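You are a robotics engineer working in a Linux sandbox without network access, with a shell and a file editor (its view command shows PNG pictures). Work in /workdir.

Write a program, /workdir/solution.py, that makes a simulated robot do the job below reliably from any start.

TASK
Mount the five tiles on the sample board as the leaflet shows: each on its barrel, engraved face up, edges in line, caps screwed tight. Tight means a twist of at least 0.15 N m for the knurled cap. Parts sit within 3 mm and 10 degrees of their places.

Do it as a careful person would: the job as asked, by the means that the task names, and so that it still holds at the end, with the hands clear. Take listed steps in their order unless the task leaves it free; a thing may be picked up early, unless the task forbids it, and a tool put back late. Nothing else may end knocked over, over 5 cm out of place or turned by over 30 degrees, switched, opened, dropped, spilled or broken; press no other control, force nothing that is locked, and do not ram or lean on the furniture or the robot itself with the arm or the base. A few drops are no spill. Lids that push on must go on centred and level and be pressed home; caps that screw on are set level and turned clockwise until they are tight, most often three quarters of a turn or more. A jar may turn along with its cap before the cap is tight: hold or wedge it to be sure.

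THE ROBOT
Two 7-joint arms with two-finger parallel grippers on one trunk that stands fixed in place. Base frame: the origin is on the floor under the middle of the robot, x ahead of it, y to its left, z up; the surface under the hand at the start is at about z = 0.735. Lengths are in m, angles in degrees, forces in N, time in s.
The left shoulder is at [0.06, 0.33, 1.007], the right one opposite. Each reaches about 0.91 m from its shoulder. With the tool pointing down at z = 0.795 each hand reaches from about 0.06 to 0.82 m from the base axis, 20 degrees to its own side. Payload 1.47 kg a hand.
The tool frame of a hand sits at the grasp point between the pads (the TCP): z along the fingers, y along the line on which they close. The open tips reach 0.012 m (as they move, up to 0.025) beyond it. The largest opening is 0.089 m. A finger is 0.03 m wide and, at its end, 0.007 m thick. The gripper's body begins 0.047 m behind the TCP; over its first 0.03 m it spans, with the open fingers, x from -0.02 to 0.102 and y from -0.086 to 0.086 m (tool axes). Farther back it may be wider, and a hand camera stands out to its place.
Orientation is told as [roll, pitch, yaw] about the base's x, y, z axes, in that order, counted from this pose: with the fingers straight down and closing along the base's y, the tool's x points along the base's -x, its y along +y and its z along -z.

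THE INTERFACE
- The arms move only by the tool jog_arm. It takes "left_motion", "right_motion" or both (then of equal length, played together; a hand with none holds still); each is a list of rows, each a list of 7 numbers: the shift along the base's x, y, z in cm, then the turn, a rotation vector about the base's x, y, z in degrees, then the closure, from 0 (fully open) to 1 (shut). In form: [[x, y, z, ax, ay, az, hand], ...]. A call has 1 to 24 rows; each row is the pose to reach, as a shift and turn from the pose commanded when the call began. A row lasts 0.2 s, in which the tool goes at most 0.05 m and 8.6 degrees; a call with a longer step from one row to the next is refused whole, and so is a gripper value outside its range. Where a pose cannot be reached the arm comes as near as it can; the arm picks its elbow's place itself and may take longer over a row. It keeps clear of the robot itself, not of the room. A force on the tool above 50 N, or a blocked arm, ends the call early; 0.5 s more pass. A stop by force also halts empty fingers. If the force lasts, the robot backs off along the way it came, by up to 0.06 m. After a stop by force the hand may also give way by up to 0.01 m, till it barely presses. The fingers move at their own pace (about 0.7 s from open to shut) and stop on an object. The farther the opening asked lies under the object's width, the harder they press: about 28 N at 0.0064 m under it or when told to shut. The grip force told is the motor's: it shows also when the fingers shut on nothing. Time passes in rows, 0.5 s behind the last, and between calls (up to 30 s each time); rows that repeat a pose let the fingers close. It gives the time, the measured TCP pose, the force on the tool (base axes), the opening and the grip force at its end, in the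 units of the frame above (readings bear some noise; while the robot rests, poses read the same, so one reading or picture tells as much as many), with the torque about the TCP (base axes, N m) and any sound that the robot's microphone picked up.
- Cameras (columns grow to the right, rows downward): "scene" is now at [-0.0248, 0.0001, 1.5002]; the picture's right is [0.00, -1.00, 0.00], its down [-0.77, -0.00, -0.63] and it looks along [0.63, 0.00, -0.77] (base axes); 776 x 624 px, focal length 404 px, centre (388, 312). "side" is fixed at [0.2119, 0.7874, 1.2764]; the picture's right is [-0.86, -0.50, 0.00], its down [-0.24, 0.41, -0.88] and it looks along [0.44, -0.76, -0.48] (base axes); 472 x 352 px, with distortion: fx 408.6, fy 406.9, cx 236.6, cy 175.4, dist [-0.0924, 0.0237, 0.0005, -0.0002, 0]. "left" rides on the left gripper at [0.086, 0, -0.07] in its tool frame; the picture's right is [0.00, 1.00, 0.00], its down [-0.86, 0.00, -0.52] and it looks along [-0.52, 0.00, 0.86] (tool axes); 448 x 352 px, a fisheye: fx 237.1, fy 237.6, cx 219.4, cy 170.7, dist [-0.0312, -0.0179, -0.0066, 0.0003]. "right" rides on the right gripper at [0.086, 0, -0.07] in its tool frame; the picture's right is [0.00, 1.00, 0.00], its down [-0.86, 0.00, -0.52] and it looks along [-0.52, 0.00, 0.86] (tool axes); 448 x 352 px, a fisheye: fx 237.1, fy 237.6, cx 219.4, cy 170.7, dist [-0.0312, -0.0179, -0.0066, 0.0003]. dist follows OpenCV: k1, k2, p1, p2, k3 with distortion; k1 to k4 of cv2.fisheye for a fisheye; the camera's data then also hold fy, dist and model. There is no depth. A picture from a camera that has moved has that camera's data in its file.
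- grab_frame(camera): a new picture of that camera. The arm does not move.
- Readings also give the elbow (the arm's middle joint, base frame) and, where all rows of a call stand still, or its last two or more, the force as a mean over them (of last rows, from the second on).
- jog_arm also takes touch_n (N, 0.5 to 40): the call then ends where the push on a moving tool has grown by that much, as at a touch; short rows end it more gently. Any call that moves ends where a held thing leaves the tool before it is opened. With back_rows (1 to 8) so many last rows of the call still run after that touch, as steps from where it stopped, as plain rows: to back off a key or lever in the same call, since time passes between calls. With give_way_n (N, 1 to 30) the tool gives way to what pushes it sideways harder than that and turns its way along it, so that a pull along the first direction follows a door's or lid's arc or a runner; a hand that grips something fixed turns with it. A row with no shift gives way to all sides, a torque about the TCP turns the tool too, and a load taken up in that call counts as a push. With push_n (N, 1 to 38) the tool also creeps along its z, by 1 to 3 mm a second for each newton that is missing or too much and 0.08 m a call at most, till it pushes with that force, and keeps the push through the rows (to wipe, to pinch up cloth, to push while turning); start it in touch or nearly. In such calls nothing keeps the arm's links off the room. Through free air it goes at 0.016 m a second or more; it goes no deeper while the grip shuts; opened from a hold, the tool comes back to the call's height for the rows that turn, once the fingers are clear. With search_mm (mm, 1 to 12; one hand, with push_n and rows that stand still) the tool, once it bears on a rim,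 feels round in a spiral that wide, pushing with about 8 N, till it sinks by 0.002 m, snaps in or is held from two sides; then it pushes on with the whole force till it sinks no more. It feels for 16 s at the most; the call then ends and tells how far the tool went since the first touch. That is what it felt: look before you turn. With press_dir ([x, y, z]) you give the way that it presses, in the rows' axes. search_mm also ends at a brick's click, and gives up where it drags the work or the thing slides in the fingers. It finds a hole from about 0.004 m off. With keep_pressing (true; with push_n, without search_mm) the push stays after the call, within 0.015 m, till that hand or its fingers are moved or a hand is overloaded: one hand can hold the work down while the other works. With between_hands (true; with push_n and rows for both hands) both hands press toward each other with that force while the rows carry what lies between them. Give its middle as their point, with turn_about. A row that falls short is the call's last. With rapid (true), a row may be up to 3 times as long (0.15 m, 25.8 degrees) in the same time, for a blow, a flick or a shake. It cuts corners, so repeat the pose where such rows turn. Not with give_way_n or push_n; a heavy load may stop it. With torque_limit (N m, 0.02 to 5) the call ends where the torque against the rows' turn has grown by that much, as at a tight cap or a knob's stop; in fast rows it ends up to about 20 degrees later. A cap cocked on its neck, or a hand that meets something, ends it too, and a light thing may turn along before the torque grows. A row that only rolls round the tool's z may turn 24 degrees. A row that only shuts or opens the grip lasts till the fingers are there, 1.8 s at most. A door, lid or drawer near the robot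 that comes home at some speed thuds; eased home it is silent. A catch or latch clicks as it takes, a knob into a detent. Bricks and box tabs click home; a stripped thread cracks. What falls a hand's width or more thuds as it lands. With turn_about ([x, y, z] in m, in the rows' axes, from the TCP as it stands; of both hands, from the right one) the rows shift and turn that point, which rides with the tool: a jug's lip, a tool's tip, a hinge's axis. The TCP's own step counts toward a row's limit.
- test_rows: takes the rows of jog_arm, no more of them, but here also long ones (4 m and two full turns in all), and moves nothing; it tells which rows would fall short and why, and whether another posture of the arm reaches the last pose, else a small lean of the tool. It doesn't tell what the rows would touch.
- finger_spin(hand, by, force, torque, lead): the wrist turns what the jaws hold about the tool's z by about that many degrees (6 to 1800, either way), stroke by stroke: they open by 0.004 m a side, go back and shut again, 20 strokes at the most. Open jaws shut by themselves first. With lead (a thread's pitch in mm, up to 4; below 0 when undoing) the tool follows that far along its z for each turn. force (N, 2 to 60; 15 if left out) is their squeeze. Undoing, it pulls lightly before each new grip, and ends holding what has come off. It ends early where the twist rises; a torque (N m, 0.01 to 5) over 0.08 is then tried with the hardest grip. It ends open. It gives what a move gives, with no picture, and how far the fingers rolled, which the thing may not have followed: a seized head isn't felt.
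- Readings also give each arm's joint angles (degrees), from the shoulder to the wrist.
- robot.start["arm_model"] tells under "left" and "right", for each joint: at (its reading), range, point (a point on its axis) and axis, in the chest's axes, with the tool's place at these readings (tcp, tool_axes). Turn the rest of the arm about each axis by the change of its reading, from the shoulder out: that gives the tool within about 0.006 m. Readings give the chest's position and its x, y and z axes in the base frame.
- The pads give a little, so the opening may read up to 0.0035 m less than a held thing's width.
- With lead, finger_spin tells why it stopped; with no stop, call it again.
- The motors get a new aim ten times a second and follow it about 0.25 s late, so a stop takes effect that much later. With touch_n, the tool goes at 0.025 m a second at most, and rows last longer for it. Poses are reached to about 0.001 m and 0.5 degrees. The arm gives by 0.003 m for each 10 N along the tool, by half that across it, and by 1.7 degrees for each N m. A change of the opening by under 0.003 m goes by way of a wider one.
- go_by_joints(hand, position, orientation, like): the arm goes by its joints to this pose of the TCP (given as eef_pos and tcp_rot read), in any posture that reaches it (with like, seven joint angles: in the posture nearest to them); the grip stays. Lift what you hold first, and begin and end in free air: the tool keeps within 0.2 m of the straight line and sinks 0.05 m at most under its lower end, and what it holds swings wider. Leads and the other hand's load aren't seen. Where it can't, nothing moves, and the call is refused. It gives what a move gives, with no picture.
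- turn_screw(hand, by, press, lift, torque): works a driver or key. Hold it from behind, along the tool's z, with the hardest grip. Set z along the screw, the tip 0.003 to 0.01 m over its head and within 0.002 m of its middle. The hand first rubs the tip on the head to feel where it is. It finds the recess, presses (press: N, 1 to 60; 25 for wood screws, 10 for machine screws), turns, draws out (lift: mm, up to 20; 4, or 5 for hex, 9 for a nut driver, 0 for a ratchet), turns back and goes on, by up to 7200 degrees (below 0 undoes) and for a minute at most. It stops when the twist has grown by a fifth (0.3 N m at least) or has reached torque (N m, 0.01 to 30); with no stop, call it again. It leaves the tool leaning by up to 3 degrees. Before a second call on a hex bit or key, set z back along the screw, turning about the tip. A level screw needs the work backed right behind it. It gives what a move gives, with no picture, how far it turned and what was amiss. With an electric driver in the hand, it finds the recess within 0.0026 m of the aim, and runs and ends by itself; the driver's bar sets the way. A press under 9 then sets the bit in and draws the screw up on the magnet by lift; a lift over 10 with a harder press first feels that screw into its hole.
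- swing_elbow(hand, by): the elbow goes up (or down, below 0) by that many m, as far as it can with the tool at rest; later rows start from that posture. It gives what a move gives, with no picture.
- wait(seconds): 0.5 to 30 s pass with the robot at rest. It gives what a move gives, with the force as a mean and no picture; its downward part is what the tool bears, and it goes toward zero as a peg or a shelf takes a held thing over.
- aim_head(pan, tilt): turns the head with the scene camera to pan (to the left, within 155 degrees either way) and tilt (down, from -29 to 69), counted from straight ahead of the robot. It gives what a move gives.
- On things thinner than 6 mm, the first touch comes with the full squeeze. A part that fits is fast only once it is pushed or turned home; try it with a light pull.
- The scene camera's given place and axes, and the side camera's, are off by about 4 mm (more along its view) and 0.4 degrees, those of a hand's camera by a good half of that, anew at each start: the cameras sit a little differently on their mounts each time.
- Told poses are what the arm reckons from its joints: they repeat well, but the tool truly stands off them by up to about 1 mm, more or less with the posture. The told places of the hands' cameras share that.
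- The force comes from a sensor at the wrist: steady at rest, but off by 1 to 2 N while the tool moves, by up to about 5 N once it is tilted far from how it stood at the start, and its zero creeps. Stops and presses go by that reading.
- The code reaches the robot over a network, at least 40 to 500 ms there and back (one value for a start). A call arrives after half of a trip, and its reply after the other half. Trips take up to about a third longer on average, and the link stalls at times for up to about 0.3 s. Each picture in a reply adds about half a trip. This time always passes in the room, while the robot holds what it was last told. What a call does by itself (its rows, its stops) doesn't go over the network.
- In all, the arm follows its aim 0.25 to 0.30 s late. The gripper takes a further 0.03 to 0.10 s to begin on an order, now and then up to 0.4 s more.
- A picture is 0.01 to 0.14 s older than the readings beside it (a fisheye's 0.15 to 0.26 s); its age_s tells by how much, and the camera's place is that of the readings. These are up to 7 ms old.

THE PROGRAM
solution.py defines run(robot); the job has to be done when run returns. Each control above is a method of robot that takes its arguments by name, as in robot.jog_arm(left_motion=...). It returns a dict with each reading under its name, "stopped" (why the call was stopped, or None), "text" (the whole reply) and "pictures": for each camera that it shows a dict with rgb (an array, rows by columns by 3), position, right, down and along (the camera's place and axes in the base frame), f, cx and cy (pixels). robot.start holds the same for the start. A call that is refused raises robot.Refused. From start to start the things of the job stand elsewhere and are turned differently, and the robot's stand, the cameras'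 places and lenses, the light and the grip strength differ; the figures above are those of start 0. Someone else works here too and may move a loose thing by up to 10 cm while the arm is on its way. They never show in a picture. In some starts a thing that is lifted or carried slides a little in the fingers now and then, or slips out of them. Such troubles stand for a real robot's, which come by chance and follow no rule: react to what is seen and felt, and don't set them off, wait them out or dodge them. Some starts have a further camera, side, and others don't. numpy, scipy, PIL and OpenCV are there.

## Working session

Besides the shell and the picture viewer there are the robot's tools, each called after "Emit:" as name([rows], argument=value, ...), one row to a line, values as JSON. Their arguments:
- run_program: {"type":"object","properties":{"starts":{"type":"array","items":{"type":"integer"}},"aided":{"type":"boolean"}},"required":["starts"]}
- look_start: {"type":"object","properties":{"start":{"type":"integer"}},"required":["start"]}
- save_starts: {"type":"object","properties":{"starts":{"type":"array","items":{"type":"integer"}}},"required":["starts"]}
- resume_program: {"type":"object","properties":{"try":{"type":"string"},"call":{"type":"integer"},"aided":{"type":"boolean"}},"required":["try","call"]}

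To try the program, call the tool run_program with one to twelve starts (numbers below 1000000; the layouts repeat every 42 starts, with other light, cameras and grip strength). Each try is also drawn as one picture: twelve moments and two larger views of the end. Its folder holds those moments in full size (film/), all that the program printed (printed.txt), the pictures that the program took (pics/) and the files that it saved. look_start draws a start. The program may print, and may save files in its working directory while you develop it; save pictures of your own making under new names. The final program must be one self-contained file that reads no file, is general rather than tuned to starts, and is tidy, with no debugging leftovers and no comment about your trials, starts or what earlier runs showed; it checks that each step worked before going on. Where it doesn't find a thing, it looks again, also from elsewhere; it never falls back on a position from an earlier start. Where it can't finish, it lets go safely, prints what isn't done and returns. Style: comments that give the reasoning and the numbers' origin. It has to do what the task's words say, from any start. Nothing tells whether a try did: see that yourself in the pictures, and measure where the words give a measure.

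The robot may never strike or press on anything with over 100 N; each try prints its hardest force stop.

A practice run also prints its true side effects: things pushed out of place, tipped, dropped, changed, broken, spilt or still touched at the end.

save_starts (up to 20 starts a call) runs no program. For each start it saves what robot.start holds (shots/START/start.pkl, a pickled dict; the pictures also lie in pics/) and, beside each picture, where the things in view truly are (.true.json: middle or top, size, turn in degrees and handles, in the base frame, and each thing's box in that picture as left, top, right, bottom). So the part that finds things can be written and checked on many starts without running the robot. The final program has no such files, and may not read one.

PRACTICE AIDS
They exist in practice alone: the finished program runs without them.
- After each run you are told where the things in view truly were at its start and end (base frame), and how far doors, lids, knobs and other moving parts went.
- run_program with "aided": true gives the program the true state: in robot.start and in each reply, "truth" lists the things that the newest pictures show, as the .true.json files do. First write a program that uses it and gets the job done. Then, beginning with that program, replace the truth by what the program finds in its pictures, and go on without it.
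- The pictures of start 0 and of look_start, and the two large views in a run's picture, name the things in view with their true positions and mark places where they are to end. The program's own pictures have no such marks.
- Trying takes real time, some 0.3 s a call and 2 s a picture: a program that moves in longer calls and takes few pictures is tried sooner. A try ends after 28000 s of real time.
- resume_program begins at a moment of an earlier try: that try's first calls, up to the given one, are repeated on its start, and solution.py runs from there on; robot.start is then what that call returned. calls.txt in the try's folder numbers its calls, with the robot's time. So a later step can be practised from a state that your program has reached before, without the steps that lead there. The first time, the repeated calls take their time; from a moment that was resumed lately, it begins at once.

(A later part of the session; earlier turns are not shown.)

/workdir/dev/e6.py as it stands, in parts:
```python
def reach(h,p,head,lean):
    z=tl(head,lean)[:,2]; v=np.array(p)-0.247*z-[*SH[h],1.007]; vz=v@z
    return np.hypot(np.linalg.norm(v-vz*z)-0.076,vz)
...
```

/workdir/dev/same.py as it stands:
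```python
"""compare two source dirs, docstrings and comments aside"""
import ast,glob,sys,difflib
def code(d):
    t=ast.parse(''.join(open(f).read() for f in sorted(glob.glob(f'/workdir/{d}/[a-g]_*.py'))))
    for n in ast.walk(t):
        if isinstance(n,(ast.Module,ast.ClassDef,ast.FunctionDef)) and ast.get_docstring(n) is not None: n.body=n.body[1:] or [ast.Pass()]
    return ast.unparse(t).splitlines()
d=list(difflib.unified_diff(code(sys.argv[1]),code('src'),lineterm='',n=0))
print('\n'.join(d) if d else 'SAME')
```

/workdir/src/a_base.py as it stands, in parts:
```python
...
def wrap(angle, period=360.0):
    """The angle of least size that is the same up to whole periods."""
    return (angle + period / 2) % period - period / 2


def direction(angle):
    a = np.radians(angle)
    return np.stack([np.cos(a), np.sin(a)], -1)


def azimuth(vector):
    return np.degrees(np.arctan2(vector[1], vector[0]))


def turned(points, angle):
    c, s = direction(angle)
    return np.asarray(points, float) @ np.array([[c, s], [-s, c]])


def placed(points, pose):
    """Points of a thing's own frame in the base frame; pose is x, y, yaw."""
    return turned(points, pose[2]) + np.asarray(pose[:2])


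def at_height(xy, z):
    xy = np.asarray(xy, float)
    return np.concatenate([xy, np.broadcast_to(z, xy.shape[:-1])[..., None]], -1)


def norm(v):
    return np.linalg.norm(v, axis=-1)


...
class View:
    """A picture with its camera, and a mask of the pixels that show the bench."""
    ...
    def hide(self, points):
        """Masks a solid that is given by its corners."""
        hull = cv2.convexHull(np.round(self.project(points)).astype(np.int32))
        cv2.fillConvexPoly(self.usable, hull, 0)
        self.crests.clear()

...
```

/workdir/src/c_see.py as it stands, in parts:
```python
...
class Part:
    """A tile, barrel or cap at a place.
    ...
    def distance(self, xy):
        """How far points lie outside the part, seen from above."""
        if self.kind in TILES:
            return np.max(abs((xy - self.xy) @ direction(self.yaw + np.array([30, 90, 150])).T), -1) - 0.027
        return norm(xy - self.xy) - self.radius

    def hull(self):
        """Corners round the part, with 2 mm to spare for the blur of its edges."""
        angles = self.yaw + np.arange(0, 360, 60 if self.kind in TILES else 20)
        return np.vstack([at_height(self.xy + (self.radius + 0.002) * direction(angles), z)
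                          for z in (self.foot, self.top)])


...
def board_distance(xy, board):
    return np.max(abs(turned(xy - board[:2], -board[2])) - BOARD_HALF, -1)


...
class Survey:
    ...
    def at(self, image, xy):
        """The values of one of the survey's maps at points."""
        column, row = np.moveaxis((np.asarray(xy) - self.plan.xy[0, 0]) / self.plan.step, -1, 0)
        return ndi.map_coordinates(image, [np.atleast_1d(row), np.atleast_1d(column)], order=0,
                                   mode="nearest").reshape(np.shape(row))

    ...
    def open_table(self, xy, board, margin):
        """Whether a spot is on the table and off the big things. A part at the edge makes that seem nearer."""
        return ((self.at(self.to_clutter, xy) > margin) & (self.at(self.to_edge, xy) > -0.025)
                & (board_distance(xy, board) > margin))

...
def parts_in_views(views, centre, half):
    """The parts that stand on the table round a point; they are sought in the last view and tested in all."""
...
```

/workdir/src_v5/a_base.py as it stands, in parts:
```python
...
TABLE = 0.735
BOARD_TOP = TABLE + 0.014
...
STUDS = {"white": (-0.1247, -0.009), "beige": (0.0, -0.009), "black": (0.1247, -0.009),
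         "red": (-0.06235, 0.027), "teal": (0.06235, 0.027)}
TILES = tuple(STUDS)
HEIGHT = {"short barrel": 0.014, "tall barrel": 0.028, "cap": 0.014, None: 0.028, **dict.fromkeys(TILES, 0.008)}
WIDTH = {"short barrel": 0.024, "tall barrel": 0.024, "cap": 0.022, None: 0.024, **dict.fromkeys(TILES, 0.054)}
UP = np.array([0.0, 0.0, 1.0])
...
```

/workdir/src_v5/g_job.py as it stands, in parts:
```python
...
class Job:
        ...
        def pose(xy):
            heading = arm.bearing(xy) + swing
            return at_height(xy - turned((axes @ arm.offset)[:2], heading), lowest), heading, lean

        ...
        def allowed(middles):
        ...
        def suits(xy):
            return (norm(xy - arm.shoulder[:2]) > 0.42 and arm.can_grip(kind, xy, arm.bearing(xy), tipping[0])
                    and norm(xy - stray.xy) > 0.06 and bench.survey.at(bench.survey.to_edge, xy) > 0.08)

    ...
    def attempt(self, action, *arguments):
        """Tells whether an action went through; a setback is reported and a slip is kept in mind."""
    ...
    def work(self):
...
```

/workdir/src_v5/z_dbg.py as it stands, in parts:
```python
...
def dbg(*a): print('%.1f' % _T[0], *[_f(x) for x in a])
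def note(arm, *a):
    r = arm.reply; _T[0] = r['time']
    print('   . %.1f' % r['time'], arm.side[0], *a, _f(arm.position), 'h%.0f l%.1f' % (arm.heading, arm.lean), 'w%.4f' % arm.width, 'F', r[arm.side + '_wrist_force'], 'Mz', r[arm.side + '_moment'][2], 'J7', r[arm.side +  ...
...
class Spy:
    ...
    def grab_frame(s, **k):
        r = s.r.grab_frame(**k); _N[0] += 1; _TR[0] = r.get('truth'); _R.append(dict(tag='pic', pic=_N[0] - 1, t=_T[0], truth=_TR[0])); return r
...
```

```bash
cd /workdir && cat > src/d_arm.py <<'E'


# ======== The arm ========

SHOULDER = {"left": np.array([0.06, 0.33, 1.007]), "right": np.array([0.06, -0.33, 1.007])}
WIDEST = 0.0887
# Heights of the TCP. In travel, a held tall barrel hangs 15 mm below it and passes 2 cm over the highest cap. From
# a little higher, a hand camera sees enough of the board's outline to aim by.
TRAVEL = 0.836
AIM = 0.865
# The hand points straight down where it can, and leans only as much as it needs to reach far places.
LEANS = range(0, 46, 3)
# The leans at which a round part (False) or a tile (True) is gripped and set down in order to tip it over. A round
# part falls flat from within 16 degrees of upright; a tile has to pass the vertical to land on its other face.
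TIPPING = {False: (-12, 62), True: (-22, 80)}


class Setback(Exception):
    """A step went wrong in a way that calls for looking again and another attempt."""


class NoRoom(Setback):
    """No spot on the table suits a part and the hand that holds it."""


class Slip(Setback):
    """A part has left the fingers somewhere between two points."""

    def __init__(self, kind, start, end):
        super().__init__(f"the {label(kind)} has slipped out of the fingers")
        self.kind, self.path = kind, np.linspace(start[:2], end[:2], 3)


def label(kind):
    return f"{kind} tile" if kind in TILES else kind or "part"


def tool_axes(heading, lean):
    """Heading is the way the camera side points; a lean lifts that side and points the fingers outward."""
    return Rotation.from_euler("yz", [-lean, heading], degrees=True).as_matrix() @ np.diag([1.0, -1.0, -1.0])


def tip_length(width):
    """How far the fingertips reach beyond the TCP: they swing on 55 mm links, from 12 mm open to 25 mm nearly shut."""
    return np.sqrt(0.055 ** 2 - (width / 2 - 0.0089) ** 2) - 0.030


def grip_offset(kind, heading, lean):
    """From the middle of a part's underside to the TCP that holds it.

    The lowest corner of the fingertips, which are 30 mm wide, stays 2 mm above that underside. A leaning hand holds
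    the part up to 8 mm off the middle of its pads, toward the low corner, where they still reach down its flank.
    """
    along = -0.008 * min(max(lean / 15, -lean / 10), 1) if lean >= 0 or kind not in TILES else 0.006
    sine = np.sin(np.radians(lean))
    height = 0.002 + 0.015 * abs(sine) + along * sine
    return height * UP - tool_axes(heading, lean) @ (along, 0, tip_length(WIDTH[kind]))


def hand_points(width):
    """Corners of the fingers, the gripper's body, the camera and the wrist's housing, in the tool frame."""
    tip, half = tip_length(width), width / 2
    rows = [(x, half + out, tip - up) for x in (-0.015, 0, 0.015)
            for out, up in ((0, 0), (0.007, 0), (0.012, 0.015), (0.022, 0.04))]
    rows += [(x, half + 0.042, -0.047) for x in (-0.02, 0.02)]
    rows += [(0.105, 0.025, -0.047), (0.115, 0.025, -0.09), (0.05, 0.06, -0.11)]
    rows += [(x, y, z) for x, y in ((-0.06, 0.012), (-0.05, 0.035), (-0.05, 0.05))
             for z in np.arange(-0.09, -0.26, -0.02)]
    return np.array([(x, side * y, z) for x, y, z in rows for side in (-1, 1)])


class Arm:
    """One arm with its hand and camera.

    The hand's attitude is told by heading and lean. Its swing is the heading counted from the bearing, the way from
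    the shoulder to the hand; the last joint's range allows swings of about 140 degrees either way.
    """

    def __init__(self, robot, side):
        self.robot, self.side, self.shoulder = robot, side, SHOULDER[side]
        self.reply = robot.start
        self.closure = 0.0
        self.camera_fix = np.zeros(6)
        self.parked = False
        # The part in the fingers, the middle of its underside in the tool frame, and the opening and lean at the grip.
        self.held = self.offset = self.gripped = self.grip_lean = None
        self.aim = self.position        # rows count from the commanded position, which is not told

    def read(self, name):
        return np.array(self.reply[f"{self.side}_{name}"], float)

    @property
    def position(self):
        return self.read("eef_pos")

    @property
    def axes(self):
        return Rotation.from_euler("xyz", self.read("tcp_rot"), degrees=True).as_matrix() @ tool_axes(180, 0)

    @property
    def heading(self):
        return np.degrees(np.arctan2(self.axes[0, 1], -self.axes[1, 1]))

    @property
    def lean(self):
        return np.degrees(np.arcsin(self.axes[2, 0]))

    @property
    def width(self):
        return float(self.read("gripper_width"))

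    def bearing(self, point):
        return azimuth(point[:2] - self.shoulder[:2])

    def reaches(self, position, heading, lean):
        """By the arm's model, the wrist is 0.247 m behind the TCP and 0.076 m beside the tool's axis.

        At 0.64 m from the shoulder to the wrist, the elbow still has a little bend left.
        """
        z = tool_axes(heading, lean)[:, 2]
        wrist = position - 0.247 * z - self.shoulder
        along = wrist @ z
        return np.hypot(norm(wrist - along * z) - 0.076, along) <= 0.640

    def can_grip(self, kind, xy, heading, lean):
        """Whether the arm reaches a part at this spot, from the table up to the travel height."""
        offset = grip_offset(kind, heading, lean)
        return all(self.reaches(np.r_[xy + offset[:2], z], heading, lean) for z in (TABLE + offset[2], TRAVEL + 0.005))

    def gets_at(self, part):
        """Whether the arm reaches a part with some lean."""
        return any(self.can_grip(part.kind, part.xy, self.bearing(part.xy), lean) for lean in LEANS)

    def jog(self, rows, **options):
        """Plays rows of a shift in m and a turn in degrees; returns why the call was stopped, if it was."""
        start, self.aim = self.position, self.aim + rows[-1][:3]
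        rows = [[*(100 * np.array(row[:3], float)).tolist(), *map(float, row[3:]), self.closure] for row in rows]
        self.reply = self.robot.jog_arm(**{f"{self.side}_motion": rows}, **options)
        self.parked = False
        # After a stop or a move that the robot has steered, the command is where the tool is. Otherwise it is the sum
        # of the rows, drawn a little toward the reading while the tool is free, so that errors do not add up.
        lag = self.position - self.aim
        if self.reply["stopped"] or "out of reach" in self.reply["text"] or {"push_n", "turn_about"} & set(options):
            self.aim = self.position
        elif norm(self.read("wrist_force")) < 2 and norm(lag) < 0.002:
            self.aim = self.aim + 0.2 * lag
        note(self, 'jog', len(rows), options)  #DBG
        # The pads give by 3.5 mm at the most; fingers that have closed farther have lost their part.
        if self.held and self.width < self.gripped - 0.005:
            part, self.held = self.held, None
            raise Slip(part.kind, start, self.position)
        return self.reply["stopped"]

    def way(self, position, heading=None, lean=None, step=0.045):
        """The positions and axes, one per row, on the straight way to a pose.

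        Rows stay a tenth under their limits of 0.05 m and 8.6 degrees. The hand turns by way of a swing of 0, be
        that the longer way round, as the last joint cannot pass its stop.
        """
        heading0, lean0 = self.heading, self.lean
        heading, lean = heading0 if heading is None else heading, lean0 if lean is None else lean
        bearing0, bearing = self.bearing(self.aim), self.bearing(position)
        turn = wrap(heading - bearing) - wrap(heading0 - bearing0) + bearing - bearing0
        count = int(max(norm(position - self.aim) / step, np.hypot(turn, lean - lean0) / 7.8)) + 1
        return [(self.aim + t * (position - self.aim), tool_axes(heading0 + t * turn, lean0 + t * (lean - lean0)))
                for t in np.arange(1, count + 1) / count]

    def glide(self, position, heading=None, lean=None, step=0.045, rest=0, **options):
        """Goes straight toward a pose and rests there for so many rows; returns why it was stopped, if it was."""
        poses = self.way(position, heading, lean, step)
        poses += poses[-1:] * rest
        for first in range(0, len(poses), 22):
            rows = [[*(place - self.aim), *Rotation.from_matrix(axes @ self.axes.T).as_rotvec(degrees=True)]
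                    for place, axes in poses[first:first + 22]]
            if self.jog(rows, **options):
                break
        return self.reply["stopped"]

    def go(self, position, heading=None, lean=None, rest=0):
        """A move through free air, which has to arrive. The arm's own error is about 1 mm, and 2.5 mm are allowed."""
        for _ in range(3):
            stopped = self.glide(position, heading, lean, rest=rest)
            if not stopped and norm(self.position - position) > 0.0025:
                stopped = self.jog([np.zeros(6)] * 3)       # the arm may only be late
            if stopped:
                raise Setback(f"the {self.side} arm was stopped: {stopped}")
            if norm(self.position - position) <= 0.0025:
                return
            self.aim = self.position
        raise Setback(f"the {self.side} arm fell short")

    def rise(self):
        if self.position[2] < TRAVEL - 0.003:
            self.go(np.r_[self.aim[:2], TRAVEL])

    def touch_down(self, position, force, step=0.005):
        """A slow move that ends at a touch; returns whether there was one.

        The force is off by up to 2 N in motion, so no touch is asked for under 2.5 N.
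        """
        return bool(self.glide(position, step=step, touch_n=force))

    def set_opening(self, width):
        """The opening for the moves that follow."""
        self.closure = float(np.clip(1 - width / WIDEST, 0, 1))

    def grip(self, width):
        self.set_opening(width)
        self.jog([np.zeros(6)])

    def take(self, part, width):
        """Shuts the fingers on a part that is this wide between them, and checks that they have stopped on it."""
        self.grip(0)
        if not width - 0.004 < self.width < width + 0.003:
            raise Setback(f"the fingers did not close on the {label(part.kind)}")
        self.held, self.gripped, self.grip_lean = part, self.width, round(self.lean)
        # The fingers have drawn the part to the middle between them; along the pads it is where it was seen.
        self.offset = (at_height(part.xy, part.foot) - self.position) @ self.axes * (1, 0, 1)

    def let_go(self):
        """Opens by 6 mm a side: clear of the part, and short of its neighbours."""
        self.held = None
        self.grip(min(self.width + 0.012, WIDEST))

    def park(self):
        """Takes the arm to its own side, out of the other's way and out of the head camera's sight of the work.

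        The hand first rises well clear, since a move by the joints may sink by 5 cm on its way; if that move is
        refused, it tries from higher up. The posture asked for has the elbow up and the last joint near mid-range.
        """
        if self.parked:
            return
        sign = np.sign(self.shoulder[1])
        if self.position[2] < TRAVEL - 0.003:
            self.glide(np.r_[self.aim[:2], TRAVEL])
        if self.lean > LEANS.stop:
            self.glide(self.aim, lean=0)
        for height in (0.93, 0.98, 1.03, 1.08):
            back = np.clip(norm(self.aim[:2] - self.shoulder[:2]) - 0.45, 0, 0.08)
            self.glide(np.r_[self.aim[:2] - back * direction(self.bearing(self.aim)), max(self.aim[2], height)])
            if self.position[2] > 0.9:
                try:
                    self.reply = self.robot.go_by_joints(
                        hand=self.side, position=[0.25, 0.52 * sign, 1.0], orientation=[0, 0, -90 * sign],
                        like=[-45, -35, 0, 140, 0, 75, 45])
                except self.robot.Refused:
                    dbg('PARK REFUSED', self.position, self.read('joint angles'))  #DBG
                    continue
                note(self, 'park')  #DBG
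                self.aim, self.parked = self.position, not self.reply["stopped"]
                if self.parked:
                    return
        raise Setback(f"the {self.side} arm finds no way to its resting place")

    def view(self):
        """A picture from the hand's camera, without the fingers and what they hold."""
        view = View(self.robot.grab_frame(camera=self.side)["pictures"][self.side], self.camera_fix)
        half, tip = self.width / 2, tip_length(self.width)
        for side in (-1, 1):
            corners = [(x, side * (half + out), z) for x in (-0.017, 0.017)
                       for out, z in ((0, tip + 0.002), (0.013, tip + 0.002), (0, -0.05), (0.04, -0.05))]
            view.hide(self.position + np.array(corners) @ self.axes.T)
        if self.held:
            *xy, foot = self.position + self.axes @ self.offset
            view.hide(Part(self.held.kind, xy, self.heading, foot).hull())
        return view
E
cat > src/e_bench.py <<'E'


# ======== The bench ========

FRONT, BACK = TILES[:3], TILES[3:]


def seat_height(kind, stud):
    """The height of a part's underside once it is mounted."""
    barrel = HEIGHT["short barrel" if stud in FRONT else "tall barrel"]
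    return BOARD_TOP + (barrel + 0.008 if kind == "cap" else barrel if kind in TILES else 0)


def tip_height(stud):
    """A stud stands 7 mm out of its tile."""
    return seat_height("cap", stud) + 0.007


class Bench:
    """What is known of the table and the things on it, and where a hand has room among them."""

    def __init__(self):
        self.board = self.survey = None
        self.loose = []      # parts that stand on the table
        self.unclear = []    # places where a part should have stood and none was recognised
        self.mounted = []    # pairs of kind and stud

    def stud(self, name):
        return placed(STUDS[name], self.board)

    def seated(self, kind, stud):
        return Part(kind, self.stud(stud), self.board[2], seat_height(kind, stud))

    def on_studs(self):
        return [self.seated(*step) for step in self.mounted]

    def enter(self, parts, reach=0.02):
        """Lists newly seen parts; they replace what was listed at their places, unless that is the surer."""
        for new in parts:
            old = [p for p in self.loose if norm(p.xy - new.xy) < reach]
            if new.sure or all(p.kind is None for p in old):
                self.loose = [p for p in self.loose if p not in old] + [new]
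            if new.sure:
                self.unclear = [p for p in self.unclear if norm(p.xy - new.xy) > reach]

    def parts_in(self, views, centre, half):
        """The parts that the views show on the open table round a point."""
        return [p for p in parts_in_views(views, centre, half)
                if self.survey.open_table(p.xy, self.board, 0.005) and board_distance(p.xy, self.board) > p.radius]

    def leaflet_gap(self, points):
        """How far points are in front of the leaflet, which leans back by 0.4 of its height, or beside it."""
        foot = self.survey.leaflet
        behind, beside = np.moveaxis(turned(points[..., :2] - foot[:2], -foot[2]), -1, 0)
        return np.maximum(0.4 * (points[..., 2] - TABLE) - behind, abs(beside) - self.survey.leaflet_half - 0.01)

    def gaps(self, points, parts):
        """For each point, its distance from the leaflet, the board, the given parts and the other big things.

        These last, such as a notebook, lie flat and are taken to be 3 cm high.
        """
        xy, z = points[:, :2], points[:, 2]
        solids = [(self.survey.at(self.survey.to_clutter, xy), TABLE + 0.03),
                  (board_distance(xy, self.board), BOARD_TOP)]
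        solids += [(part.distance(xy), part.top) for part in parts]
        return np.min([self.leaflet_gap(points),
                       *(np.maximum(gap, z - top) for gap, top in solids if top > z.min())], 0)

    def bears(self, xy, z):
        """For each point, whether the table, the board or a mounted part has its top face there."""
        off_board = board_distance(xy, self.board)
        faces = [(-off_board, TABLE), (off_board, BOARD_TOP)] + [(p.distance(xy), p.top) for p in self.on_studs()]
        return np.any([(outside < 0.005) & (abs(z - top) < 0.003) for outside, top in faces], 0)

    def stud_gaps(self, points):
        """For each point, its distance from the studs, each with a berth of 8 mm round its axis."""
        return np.min([np.maximum(norm(points[:, :2] - self.stud(name)) - 0.008, points[:, 2] - tip_height(name))
                       for name in STUDS], 0)

    def room(self, points, part=None):
        """For each point, its distance from all that is known to be there, one part left aside."""
        others = [p for p in self.loose + self.unclear + self.on_studs()
                  if part is None or norm(p.xy - part.xy) > 0.008]
        return np.minimum(self.gaps(points, others), self.stud_gaps(points))

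    def clearance(self, tcp, heading, lean, width, part=None):
        """The least gap round a hand that is opened for this width."""
        return self.room(tcp + hand_points(width + 0.012) @ tool_axes(heading, lean).T, part).min()

    def wrist_is_clear(self, tcp, heading, lean):
        """Whether the wrist, a ball of 6 cm radius that hangs low behind a nearly level hand, touches nothing."""
        ball = np.vstack([at_height(np.sin(t) * direction(np.arange(0, 360, 30)), -np.cos(t)) for t in (0, 0.5, 1)])
        points = tcp + tool_axes(heading, lean) @ (-0.076, 0, -0.247) + 0.06 * ball
        off_table = self.survey.at(self.survey.to_edge, points[:, :2]) < -0.02
        return np.all(off_table | (points[:, 2] > TABLE)) and self.room(points).min() > 0

    def way_out(self, part):
        """The shift of 5 cm that leads a part through the most room and does not end at the table's edge."""
        def merit(way):
            path = at_height(part.xy + np.linspace(way / 5, way, 5), part.foot + 0.003)
            at_edge = self.survey.at(self.survey.to_edge, part.xy + way) < 0.04
            return self.room(path, part).clip(max=0.04).sum() - at_edge

        return max(0.05 * direction(np.arange(0, 360, 15)), key=merit)

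    def best_grip(self, arm, part, leans):
        """The gap, heading and lean of the roomiest grip on a standing part; all None if it is out of reach.

        A tile is held by two flats, which squares it to the hand. A gap of 1 cm is ample; among such grips, the
        one with the least lean and swing is taken.
        """
        bearing = arm.bearing(part.xy)
        swings = wrap(part.yaw + np.arange(0, 360, 60) - bearing) if part.kind in TILES else np.arange(-130, 131, 10)
        options = []
        for swing in swings[abs(swings) <= 135]:
            heading = bearing + swing
            usable = [lean for lean in leans if arm.can_grip(part.kind, part.xy, heading, lean)]
            for lean in usable[:9:4]:
                tcp = at_height(part.xy, TABLE) + grip_offset(part.kind, heading, lean)
                gap = self.clearance(tcp, heading, lean, WIDTH[part.kind], part)
                options.append((min(gap, 0.010) - 2e-5 * abs(swing) - 2e-4 * lean, gap, heading, lean))
        return max(options, default=(None,) * 4)[1:]

    def awkward_grips(self, arms, part):
        """Grips on a part in any attitude, as gap, arm, TCP, heading, lean and width, the best first.

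        A round part that lies may be held by its flank or its ends. The merit is in m of gap, of which 5 mm are
        enough. A grip from which the part can be tipped upright earns nearly as much again; pads that meet the part
        askew or off their middle cost, and so do a lean, a swing and a change of arms.
        """
        tile = part.kind in TILES
        lying = not tile and abs(part.axis[2]) < 0.85       # tilted by over 30 degrees
        options = []
        for arm in arms:
            for turn in range(0, 360, 60 if tile else 90 if lying else 20):
                heading = part.yaw + turn
                swing = abs(wrap(heading - arm.bearing(part.xy)))
                width = HEIGHT[part.kind] if lying and turn % 180 else WIDTH[part.kind]
                askew = abs(part.axis[:2] @ direction(heading + 90) if width == WIDTH[part.kind] else part.axis[2])
                leans = [lean for lean in LEANS if arm.can_grip(part.kind, part.xy, heading, lean)][:1]
                tipping = TIPPING[tile][0]
                if (turn == 0 if lying else part.axis[2] < 0) and arm.can_grip(part.kind, part.xy, heading, tipping):
                    leans.append(tipping)
                for lean in leans if swing <= 130 else ():
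                    shifted = []
                    for shift in (0,) if lean else (0, -0.01, 0.01):
                        spot = at_height(part.xy + shift * direction(heading), part.foot)
                        tcp = spot + grip_offset(part.kind, heading, lean)
                        gap = self.clearance(tcp, heading, lean, width, part)
                        merit = (min(gap, 0.005) + 0.004 * (lean < 0 < gap) - 2e-4 * max(lean, 0) - 0.015 * askew
                                 - 0.2 * abs(shift) - 1e-5 * swing - 0.001 * arm.parked)
                        shifted.append((merit, gap, arm, tcp, heading, lean, width))
                    options.append(max(shifted, key=lambda option: option[0]))
        return [option[1:] for option in sorted(options, key=lambda option: -option[0])]

    def free_spot(self, part, goal, suits):
        """A bare spot on the table, not far off the way from the part's place to the goal, that passes a test.

        It has to leave room for a finger (12 mm) round the part, and 6 cm more beside big things for the hand's body.
        """
        spots = np.mgrid[0.3:0.8:0.015, -0.4:0.6:0.015].reshape(2, -1).T
        room = np.min([board_distance(spots, self.board), self.survey.at(self.survey.to_clutter, spots) - 0.06,
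                       self.survey.at(self.survey.to_edge, spots) - 0.01]
                      + [norm(spots - p.xy) - p.radius for p in self.loose + self.unclear], 0) - part.radius
        merit = np.minimum(room, 0.05) - 0.03 * (norm(spots - part.xy) + norm(spots - goal))
        for i in np.argsort(-merit):
            if room[i] > 0.012 and suits(spots[i]):
                return spots[i]
        raise NoRoom("there is no free spot on the table")

    def hand_fits(self, arm, kind, stud, heading, lean):
        """Whether the hand gets to a part's seat in this attitude and stays 1 cm off the leaflet."""
        tcp = at_height(self.stud(stud), seat_height(kind, stud)) + grip_offset(kind, heading, lean)
        points = tcp + hand_points(WIDTH[kind] + 0.012) @ tool_axes(heading, lean).T
        return arm.can_grip(kind, self.stud(stud), heading, lean) and self.leaflet_gap(points).min() > 0.01

    def mounting_swings(self, arm, kind, stud, lean):
        """The swings at which a part can be set on: a tile in line with the board, a cap with room to turn it."""
        bearing = arm.bearing(self.stud(stud))
        swings = wrap(self.board[2] + np.arange(0, 360, 60 if kind in TILES else 10) - bearing)
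        turns = (0, 30, 60) if kind == "cap" else (0,)
        return [swing for swing in swings
                if all(abs(swing - turn) <= 125 and self.hand_fits(arm, kind, stud, bearing + swing - turn, lean)
                       for turn in turns)]

    def mounting_arms(self, arms, kind, stud):
        """The arms that serve a stud with the least lean, and that lean.

        They have to reach with a swing to spare: half the angle between a tile's flats, or half a stroke on a cap.
        """
        xy, swing = self.stud(stud), 60 if kind == "cap" else 32
        for lean in LEANS:
            able = [arm for arm in arms if arm.can_grip(kind, xy, arm.bearing(xy) + swing, lean)
                    and self.mounting_swings(arm, kind, stud, lean)]
            if able:
                return able, lean
        raise Setback("no hand gets at the stud")

    def mounting_turn(self, arm, kind, stud, lean):
        """The heading over a stud, counted from the board's long axis.

        Across the board is best: the camera then has long edges and ends of the board in its wide picture.
        """
        turn = arm.bearing(self.stud(stud)) - self.board[2]
        swings = self.mounting_swings(arm, kind, stud, lean)
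        if not swings:
            raise Setback("the hand does not fit over the stud")
        return turn + min(swings, key=lambda s: abs(direction(turn + s)[0]) + 0.002 * abs(s - 30 * (kind == "cap")))
E
cat > src/f_screw.py <<'E'


# ======== Screwing ========

TIGHT = 0.15        # from the task
PITCH = 0.001       # of the studs' thread
RUN_DOWN = 1450     # four turns take a cap from the start of the thread down onto its tile


class Screwing:
    """Turns one cap on its stud, stroke by stroke; `turned` counts the degrees clockwise since it was set on.

    The strokes go round the stud's axis, which also serves a hand that has to lean. The studs are fast in the board,
    and the board's weight holds it against the twist.
    """

    def __init__(self, bench, stud):
        self.bench, self.stud = bench, stud
        self.turned, self.tight = 0.0, False
        self.arm = self.lean = self.axis = self.low = self.high = None

    def begin(self, arm, lean):
        """Finds the range of swings that the hand has; it either holds the cap or hovers over it."""
        self.arm, self.lean = arm, lean
        self.axis = (arm.position + arm.axes @ arm.offset)[:2] if arm.held else self.bench.stud(self.stud)
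        arm.held = None
        bearing = arm.bearing(self.axis)
        self.low = self.high = self.swing
        while self.low > -136 and self.bench.hand_fits(arm, "cap", self.stud, bearing + self.low - 5, lean):
            self.low -= 5
        while self.high < 136 and self.bench.hand_fits(arm, "cap", self.stud, bearing + self.high + 5, lean):
            self.high += 5

    @property
    def swing(self):
        return wrap(self.arm.heading - self.arm.bearing(self.axis))

    def roll(self, swing, pitch=0.0, **options):
        """Turns the hand about the stud, to a swing, and follows the thread; returns whether it was stopped."""
        while abs(swing - self.swing) > 2:
            step = 8 if self.lean else 23       # a row may turn by 8.6 degrees, or by 24 about the tool's own axis
            angle = np.clip(swing - self.swing, -24 * step, 24 * step)
            count = int(np.ceil(abs(angle) / step))
            if self.lean:
                options["turn_about"] = [*(self.axis - self.arm.position[:2]).tolist(), 0.0]
            if self.arm.jog([[0, 0, a / 360 * pitch, 0, 0, a] for a in np.linspace(0, angle, count + 1)[1:]],
                            **options):
                return True
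            if count < 24:
                break
        return False

    def grip_place(self):
        """The TCP for the cap at its present height. The fingertips stay 3.5 mm above the tile, lest they turn it."""
        rise = max((RUN_DOWN - self.turned) / 360 * PITCH, 0.0015)
        underside = at_height(self.axis, seat_height("cap", self.stud) + rise)
        return underside + grip_offset("cap", self.arm.heading, self.lean)

    def regrip(self, swing):
        """Takes hold anew at a swing; returns the moment that the sensor tells with the fingers open."""
        arm = self.arm
        if arm.closure == 1:
            arm.let_go()
        # The open fingers sweep a wider circle, so they turn back raised, above the next tile's edge.
        arm.go(self.grip_place() + 0.009 * UP, lean=self.lean)
        if self.roll(swing):
            raise Setback("the hand was stopped while turning back")
        arm.go(self.grip_place(), lean=self.lean)
        zero = arm.read("moment")[2]
        arm.grip(0)
        if abs(arm.width - WIDTH["cap"]) > 0.003:
            self.bench.mounted.remove(("cap", self.stud))
            raise Slip("cap", self.axis, self.axis)
        return zero

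    def turn(self, angle, pitch=PITCH, **options):
        """Turns the cap by an angle, clockwise above 0; returns whether a stop ended that."""
        start, end = (self.high, self.low) if angle > 0 else (self.low, self.high)
        goal = self.turned + angle
        while abs(goal - self.turned) > 15:
            if self.arm.closure < 1 or abs(self.swing - end) < 30:
                self.regrip(start)
            before = self.swing
            stopped = self.roll(np.clip(before - (goal - self.turned), self.low, self.high), pitch, **options)
            self.turned += before - self.swing
            dbg('turn', self.stud, round(self.turned), self.arm.read('wrist_force'), self.low, self.high, stopped)  #DBG
            if stopped:
                return True
            if abs(before - self.swing) < 5:
                raise Setback("the hand does not turn")
        return False

    def twist(self):
        """The greatest clockwise twist that the cap bears before the pads slip over its corners.

        The cap has twelve corners, so steps of 3 degrees through 36 pass one. Each is read at rest, where the sensor
        is steady, and the moment is taken about the stud's axis.
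        """
        zero, most = self.regrip(self.high), 0.0
        for _ in range(12):
            self.roll(self.swing - 3)
            (dx, dy), (fx, fy, _) = self.arm.position[:2] - self.axis, self.arm.read("wrist_force")
            most = max(most, self.arm.read("moment")[2] - zero + dx * fy - dy * fx)
            if most >= TIGHT + 0.05:
                break
        dbg('TWIST', self.stud, round(self.turned), most)  #DBG
        return most

    def tighten(self):
        """Runs the cap down, draws it tight and measures that it is."""
        # A cap runs freely till it meets its tile. One that is stiff well before that is cocked and has to come off.
        while self.turn(RUN_DOWN + 540 - self.turned, torque_limit=0.1) and self.turned < RUN_DOWN - 250:
            if self.twist() > 0.1:
                self.take_off()
                raise Setback("the cap has jammed on its way down")
            self.turned += 36
        dbg('DOWN', self.stud, round(self.turned))  #DBG
        # The pads slip at 0.16 to 0.3 N m, by the grip's strength, so they cannot strip the thread. Each corner that
        # they pass draws the cap a little tighter; two turns of that are repeated if the margin is under a third.
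        twists = []
        while len(twists) < 2 and max(twists, default=0) < TIGHT + 0.05:
            self.turn(700, pitch=0)
            self.turned = RUN_DOWN
            twists.append(self.twist())
        if max(twists) < 0.05:
            self.take_off()
            raise Setback("the cap does not take its thread")
        if max(twists) < TIGHT:
            raise Setback("the cap does not get tight")
        self.tight = True

    def loosen(self):
        """Half a turn back frees the tile."""
        self.tight = False
        self.turn(-200)

    def take_off(self):
        """Unscrews the cap and ends holding it. A light pull tells whether it is free, and cannot lift the board."""
        arm = self.arm
        self.tight = False
        for _ in range(4):
            self.turn(-self.turned - 540)
            self.turned = 0.0
            if not arm.touch_down(arm.position + 0.008 * UP, 3, step=0.002):
                break
        else:
            raise Setback("the cap does not come off")
        self.bench.mounted.remove(("cap", self.stud))
        arm.take(Part("cap", self.axis, foot=tip_height(self.stud) + 0.005), WIDTH["cap"])
E
python3 dev/same.py src_v5
```

```text
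--- 
+++ 
@@ -337 +337,2 @@
-        self.to_edge = (ndi.distance_transform_edt(self.table) - ndi.distance_transform_edt(~self.table)) * self.plan.step
+        inward, outward = (ndi.distance_transform_edt(self.table), ndi.distance_transform_edt(~self.table))
+        self.to_edge = (inward - outward) * self.plan.step
@@ -494 +495 @@
-        super().__init__(f'the {kind} has slipped out of the fingers')
+        super().__init__(f'the {label(kind)} has slipped out of the fingers')
@@ -495,0 +497,3 @@
+
+def label(kind):
+    return f'{kind} tile' if kind in TILES else kind or 'part'
@@ -564,2 +568,2 @@
-    def least_lean(self, kind, xy, swing=0):
-        return next((lean for lean in LEANS if self.can_grip(kind, xy, self.bearing(xy) + swing, lean)), None)
+    def gets_at(self, part):
+        return any((self.can_grip(part.kind, part.xy, self.bearing(part.xy), lean) for lean in LEANS))
@@ -612,3 +616,3 @@
-    def rise(self, z=TRAVEL):
-        if self.position[2] < z - 0.003:
-            self.go(np.r_[self.aim[:2], z])
+    def rise(self):
+        if self.position[2] < TRAVEL - 0.003:
+            self.go(np.r_[self.aim[:2], TRAVEL])
@@ -629 +633 @@
-            raise Setback(f'the fingers did not close on the {part.kind}')
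+            raise Setback(f'the fingers did not close on the {label(part.kind)}')
@@ -708 +712,2 @@
-        behind, beside = np.moveaxis(turned(points[..., :2] - self.survey.leaflet[:2], -self.survey.leaflet[2]), -1, 0)
+        foot = self.survey.leaflet
+        behind, beside = np.moveaxis(turned(points[..., :2] - foot[:2], -foot[2]), -1, 0)
@@ -742 +747,2 @@
-            return self.room(path, part).clip(max=0.04).sum() - (self.survey.at(self.survey.to_edge, part.xy + way) < 0.04)
+            at_edge = self.survey.at(self.survey.to_edge, part.xy + way) < 0.04
+            return self.room(path, part).clip(max=0.04).sum() - at_edge
@@ -767 +773 @@
-                askew = abs(part.axis[:2] @ direction(heading + 90)) if width == WIDTH[part.kind] else abs(part.axis[2])
+                askew = abs(part.axis[:2] @ direction(heading + 90) if width == WIDTH[part.kind] else part.axis[2])
@@ -775 +781,2 @@
-                        tcp = at_height(part.xy + shift * direction(heading), part.foot) + grip_offset(part.kind, heading, lean)
+                        spot = at_height(part.xy + shift * direction(heading), part.foot)
+                        tcp = spot + grip_offset(part.kind, heading, lean)
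@@ -799 +806,2 @@
-        return [s for s in swings if all((abs(s - turn) <= 125 and self.hand_fits(arm, kind, stud, bearing + s - turn, lean) for turn in ((0, 30, 60) if kind == 'cap' else (0,))))]
+        turns = (0, 30, 60) if kind == 'cap' else (0,)
+        return [swing for swing in swings if all((abs(swing - turn) <= 125 and self.hand_fits(arm, kind, stud, bearing + swing - turn, lean) for turn in turns))]
@@ -802 +810 @@
-        xy = self.stud(stud)
+        xy, swing = (self.stud(stud), 60 if kind == 'cap' else 32)
@@ -804 +812 @@
-            able = [arm for arm in arms if arm.can_grip(kind, xy, arm.bearing(xy) + (60 if kind == 'cap' else 32), lean) and self.mounting_swings(arm, kind, stud, lean)]
+            able = [arm for arm in arms if arm.can_grip(kind, xy, arm.bearing(xy) + swing, lean) and self.mounting_swings(arm, kind, stud, lean)]
@@ -856 +864,2 @@
-        return at_height(self.axis, seat_height('cap', self.stud) + rise) + grip_offset('cap', self.arm.heading, self.lean)
+        underside = at_height(self.axis, seat_height('cap', self.stud) + rise)
+        return underside + grip_offset('cap', self.arm.heading, self.lean)
```

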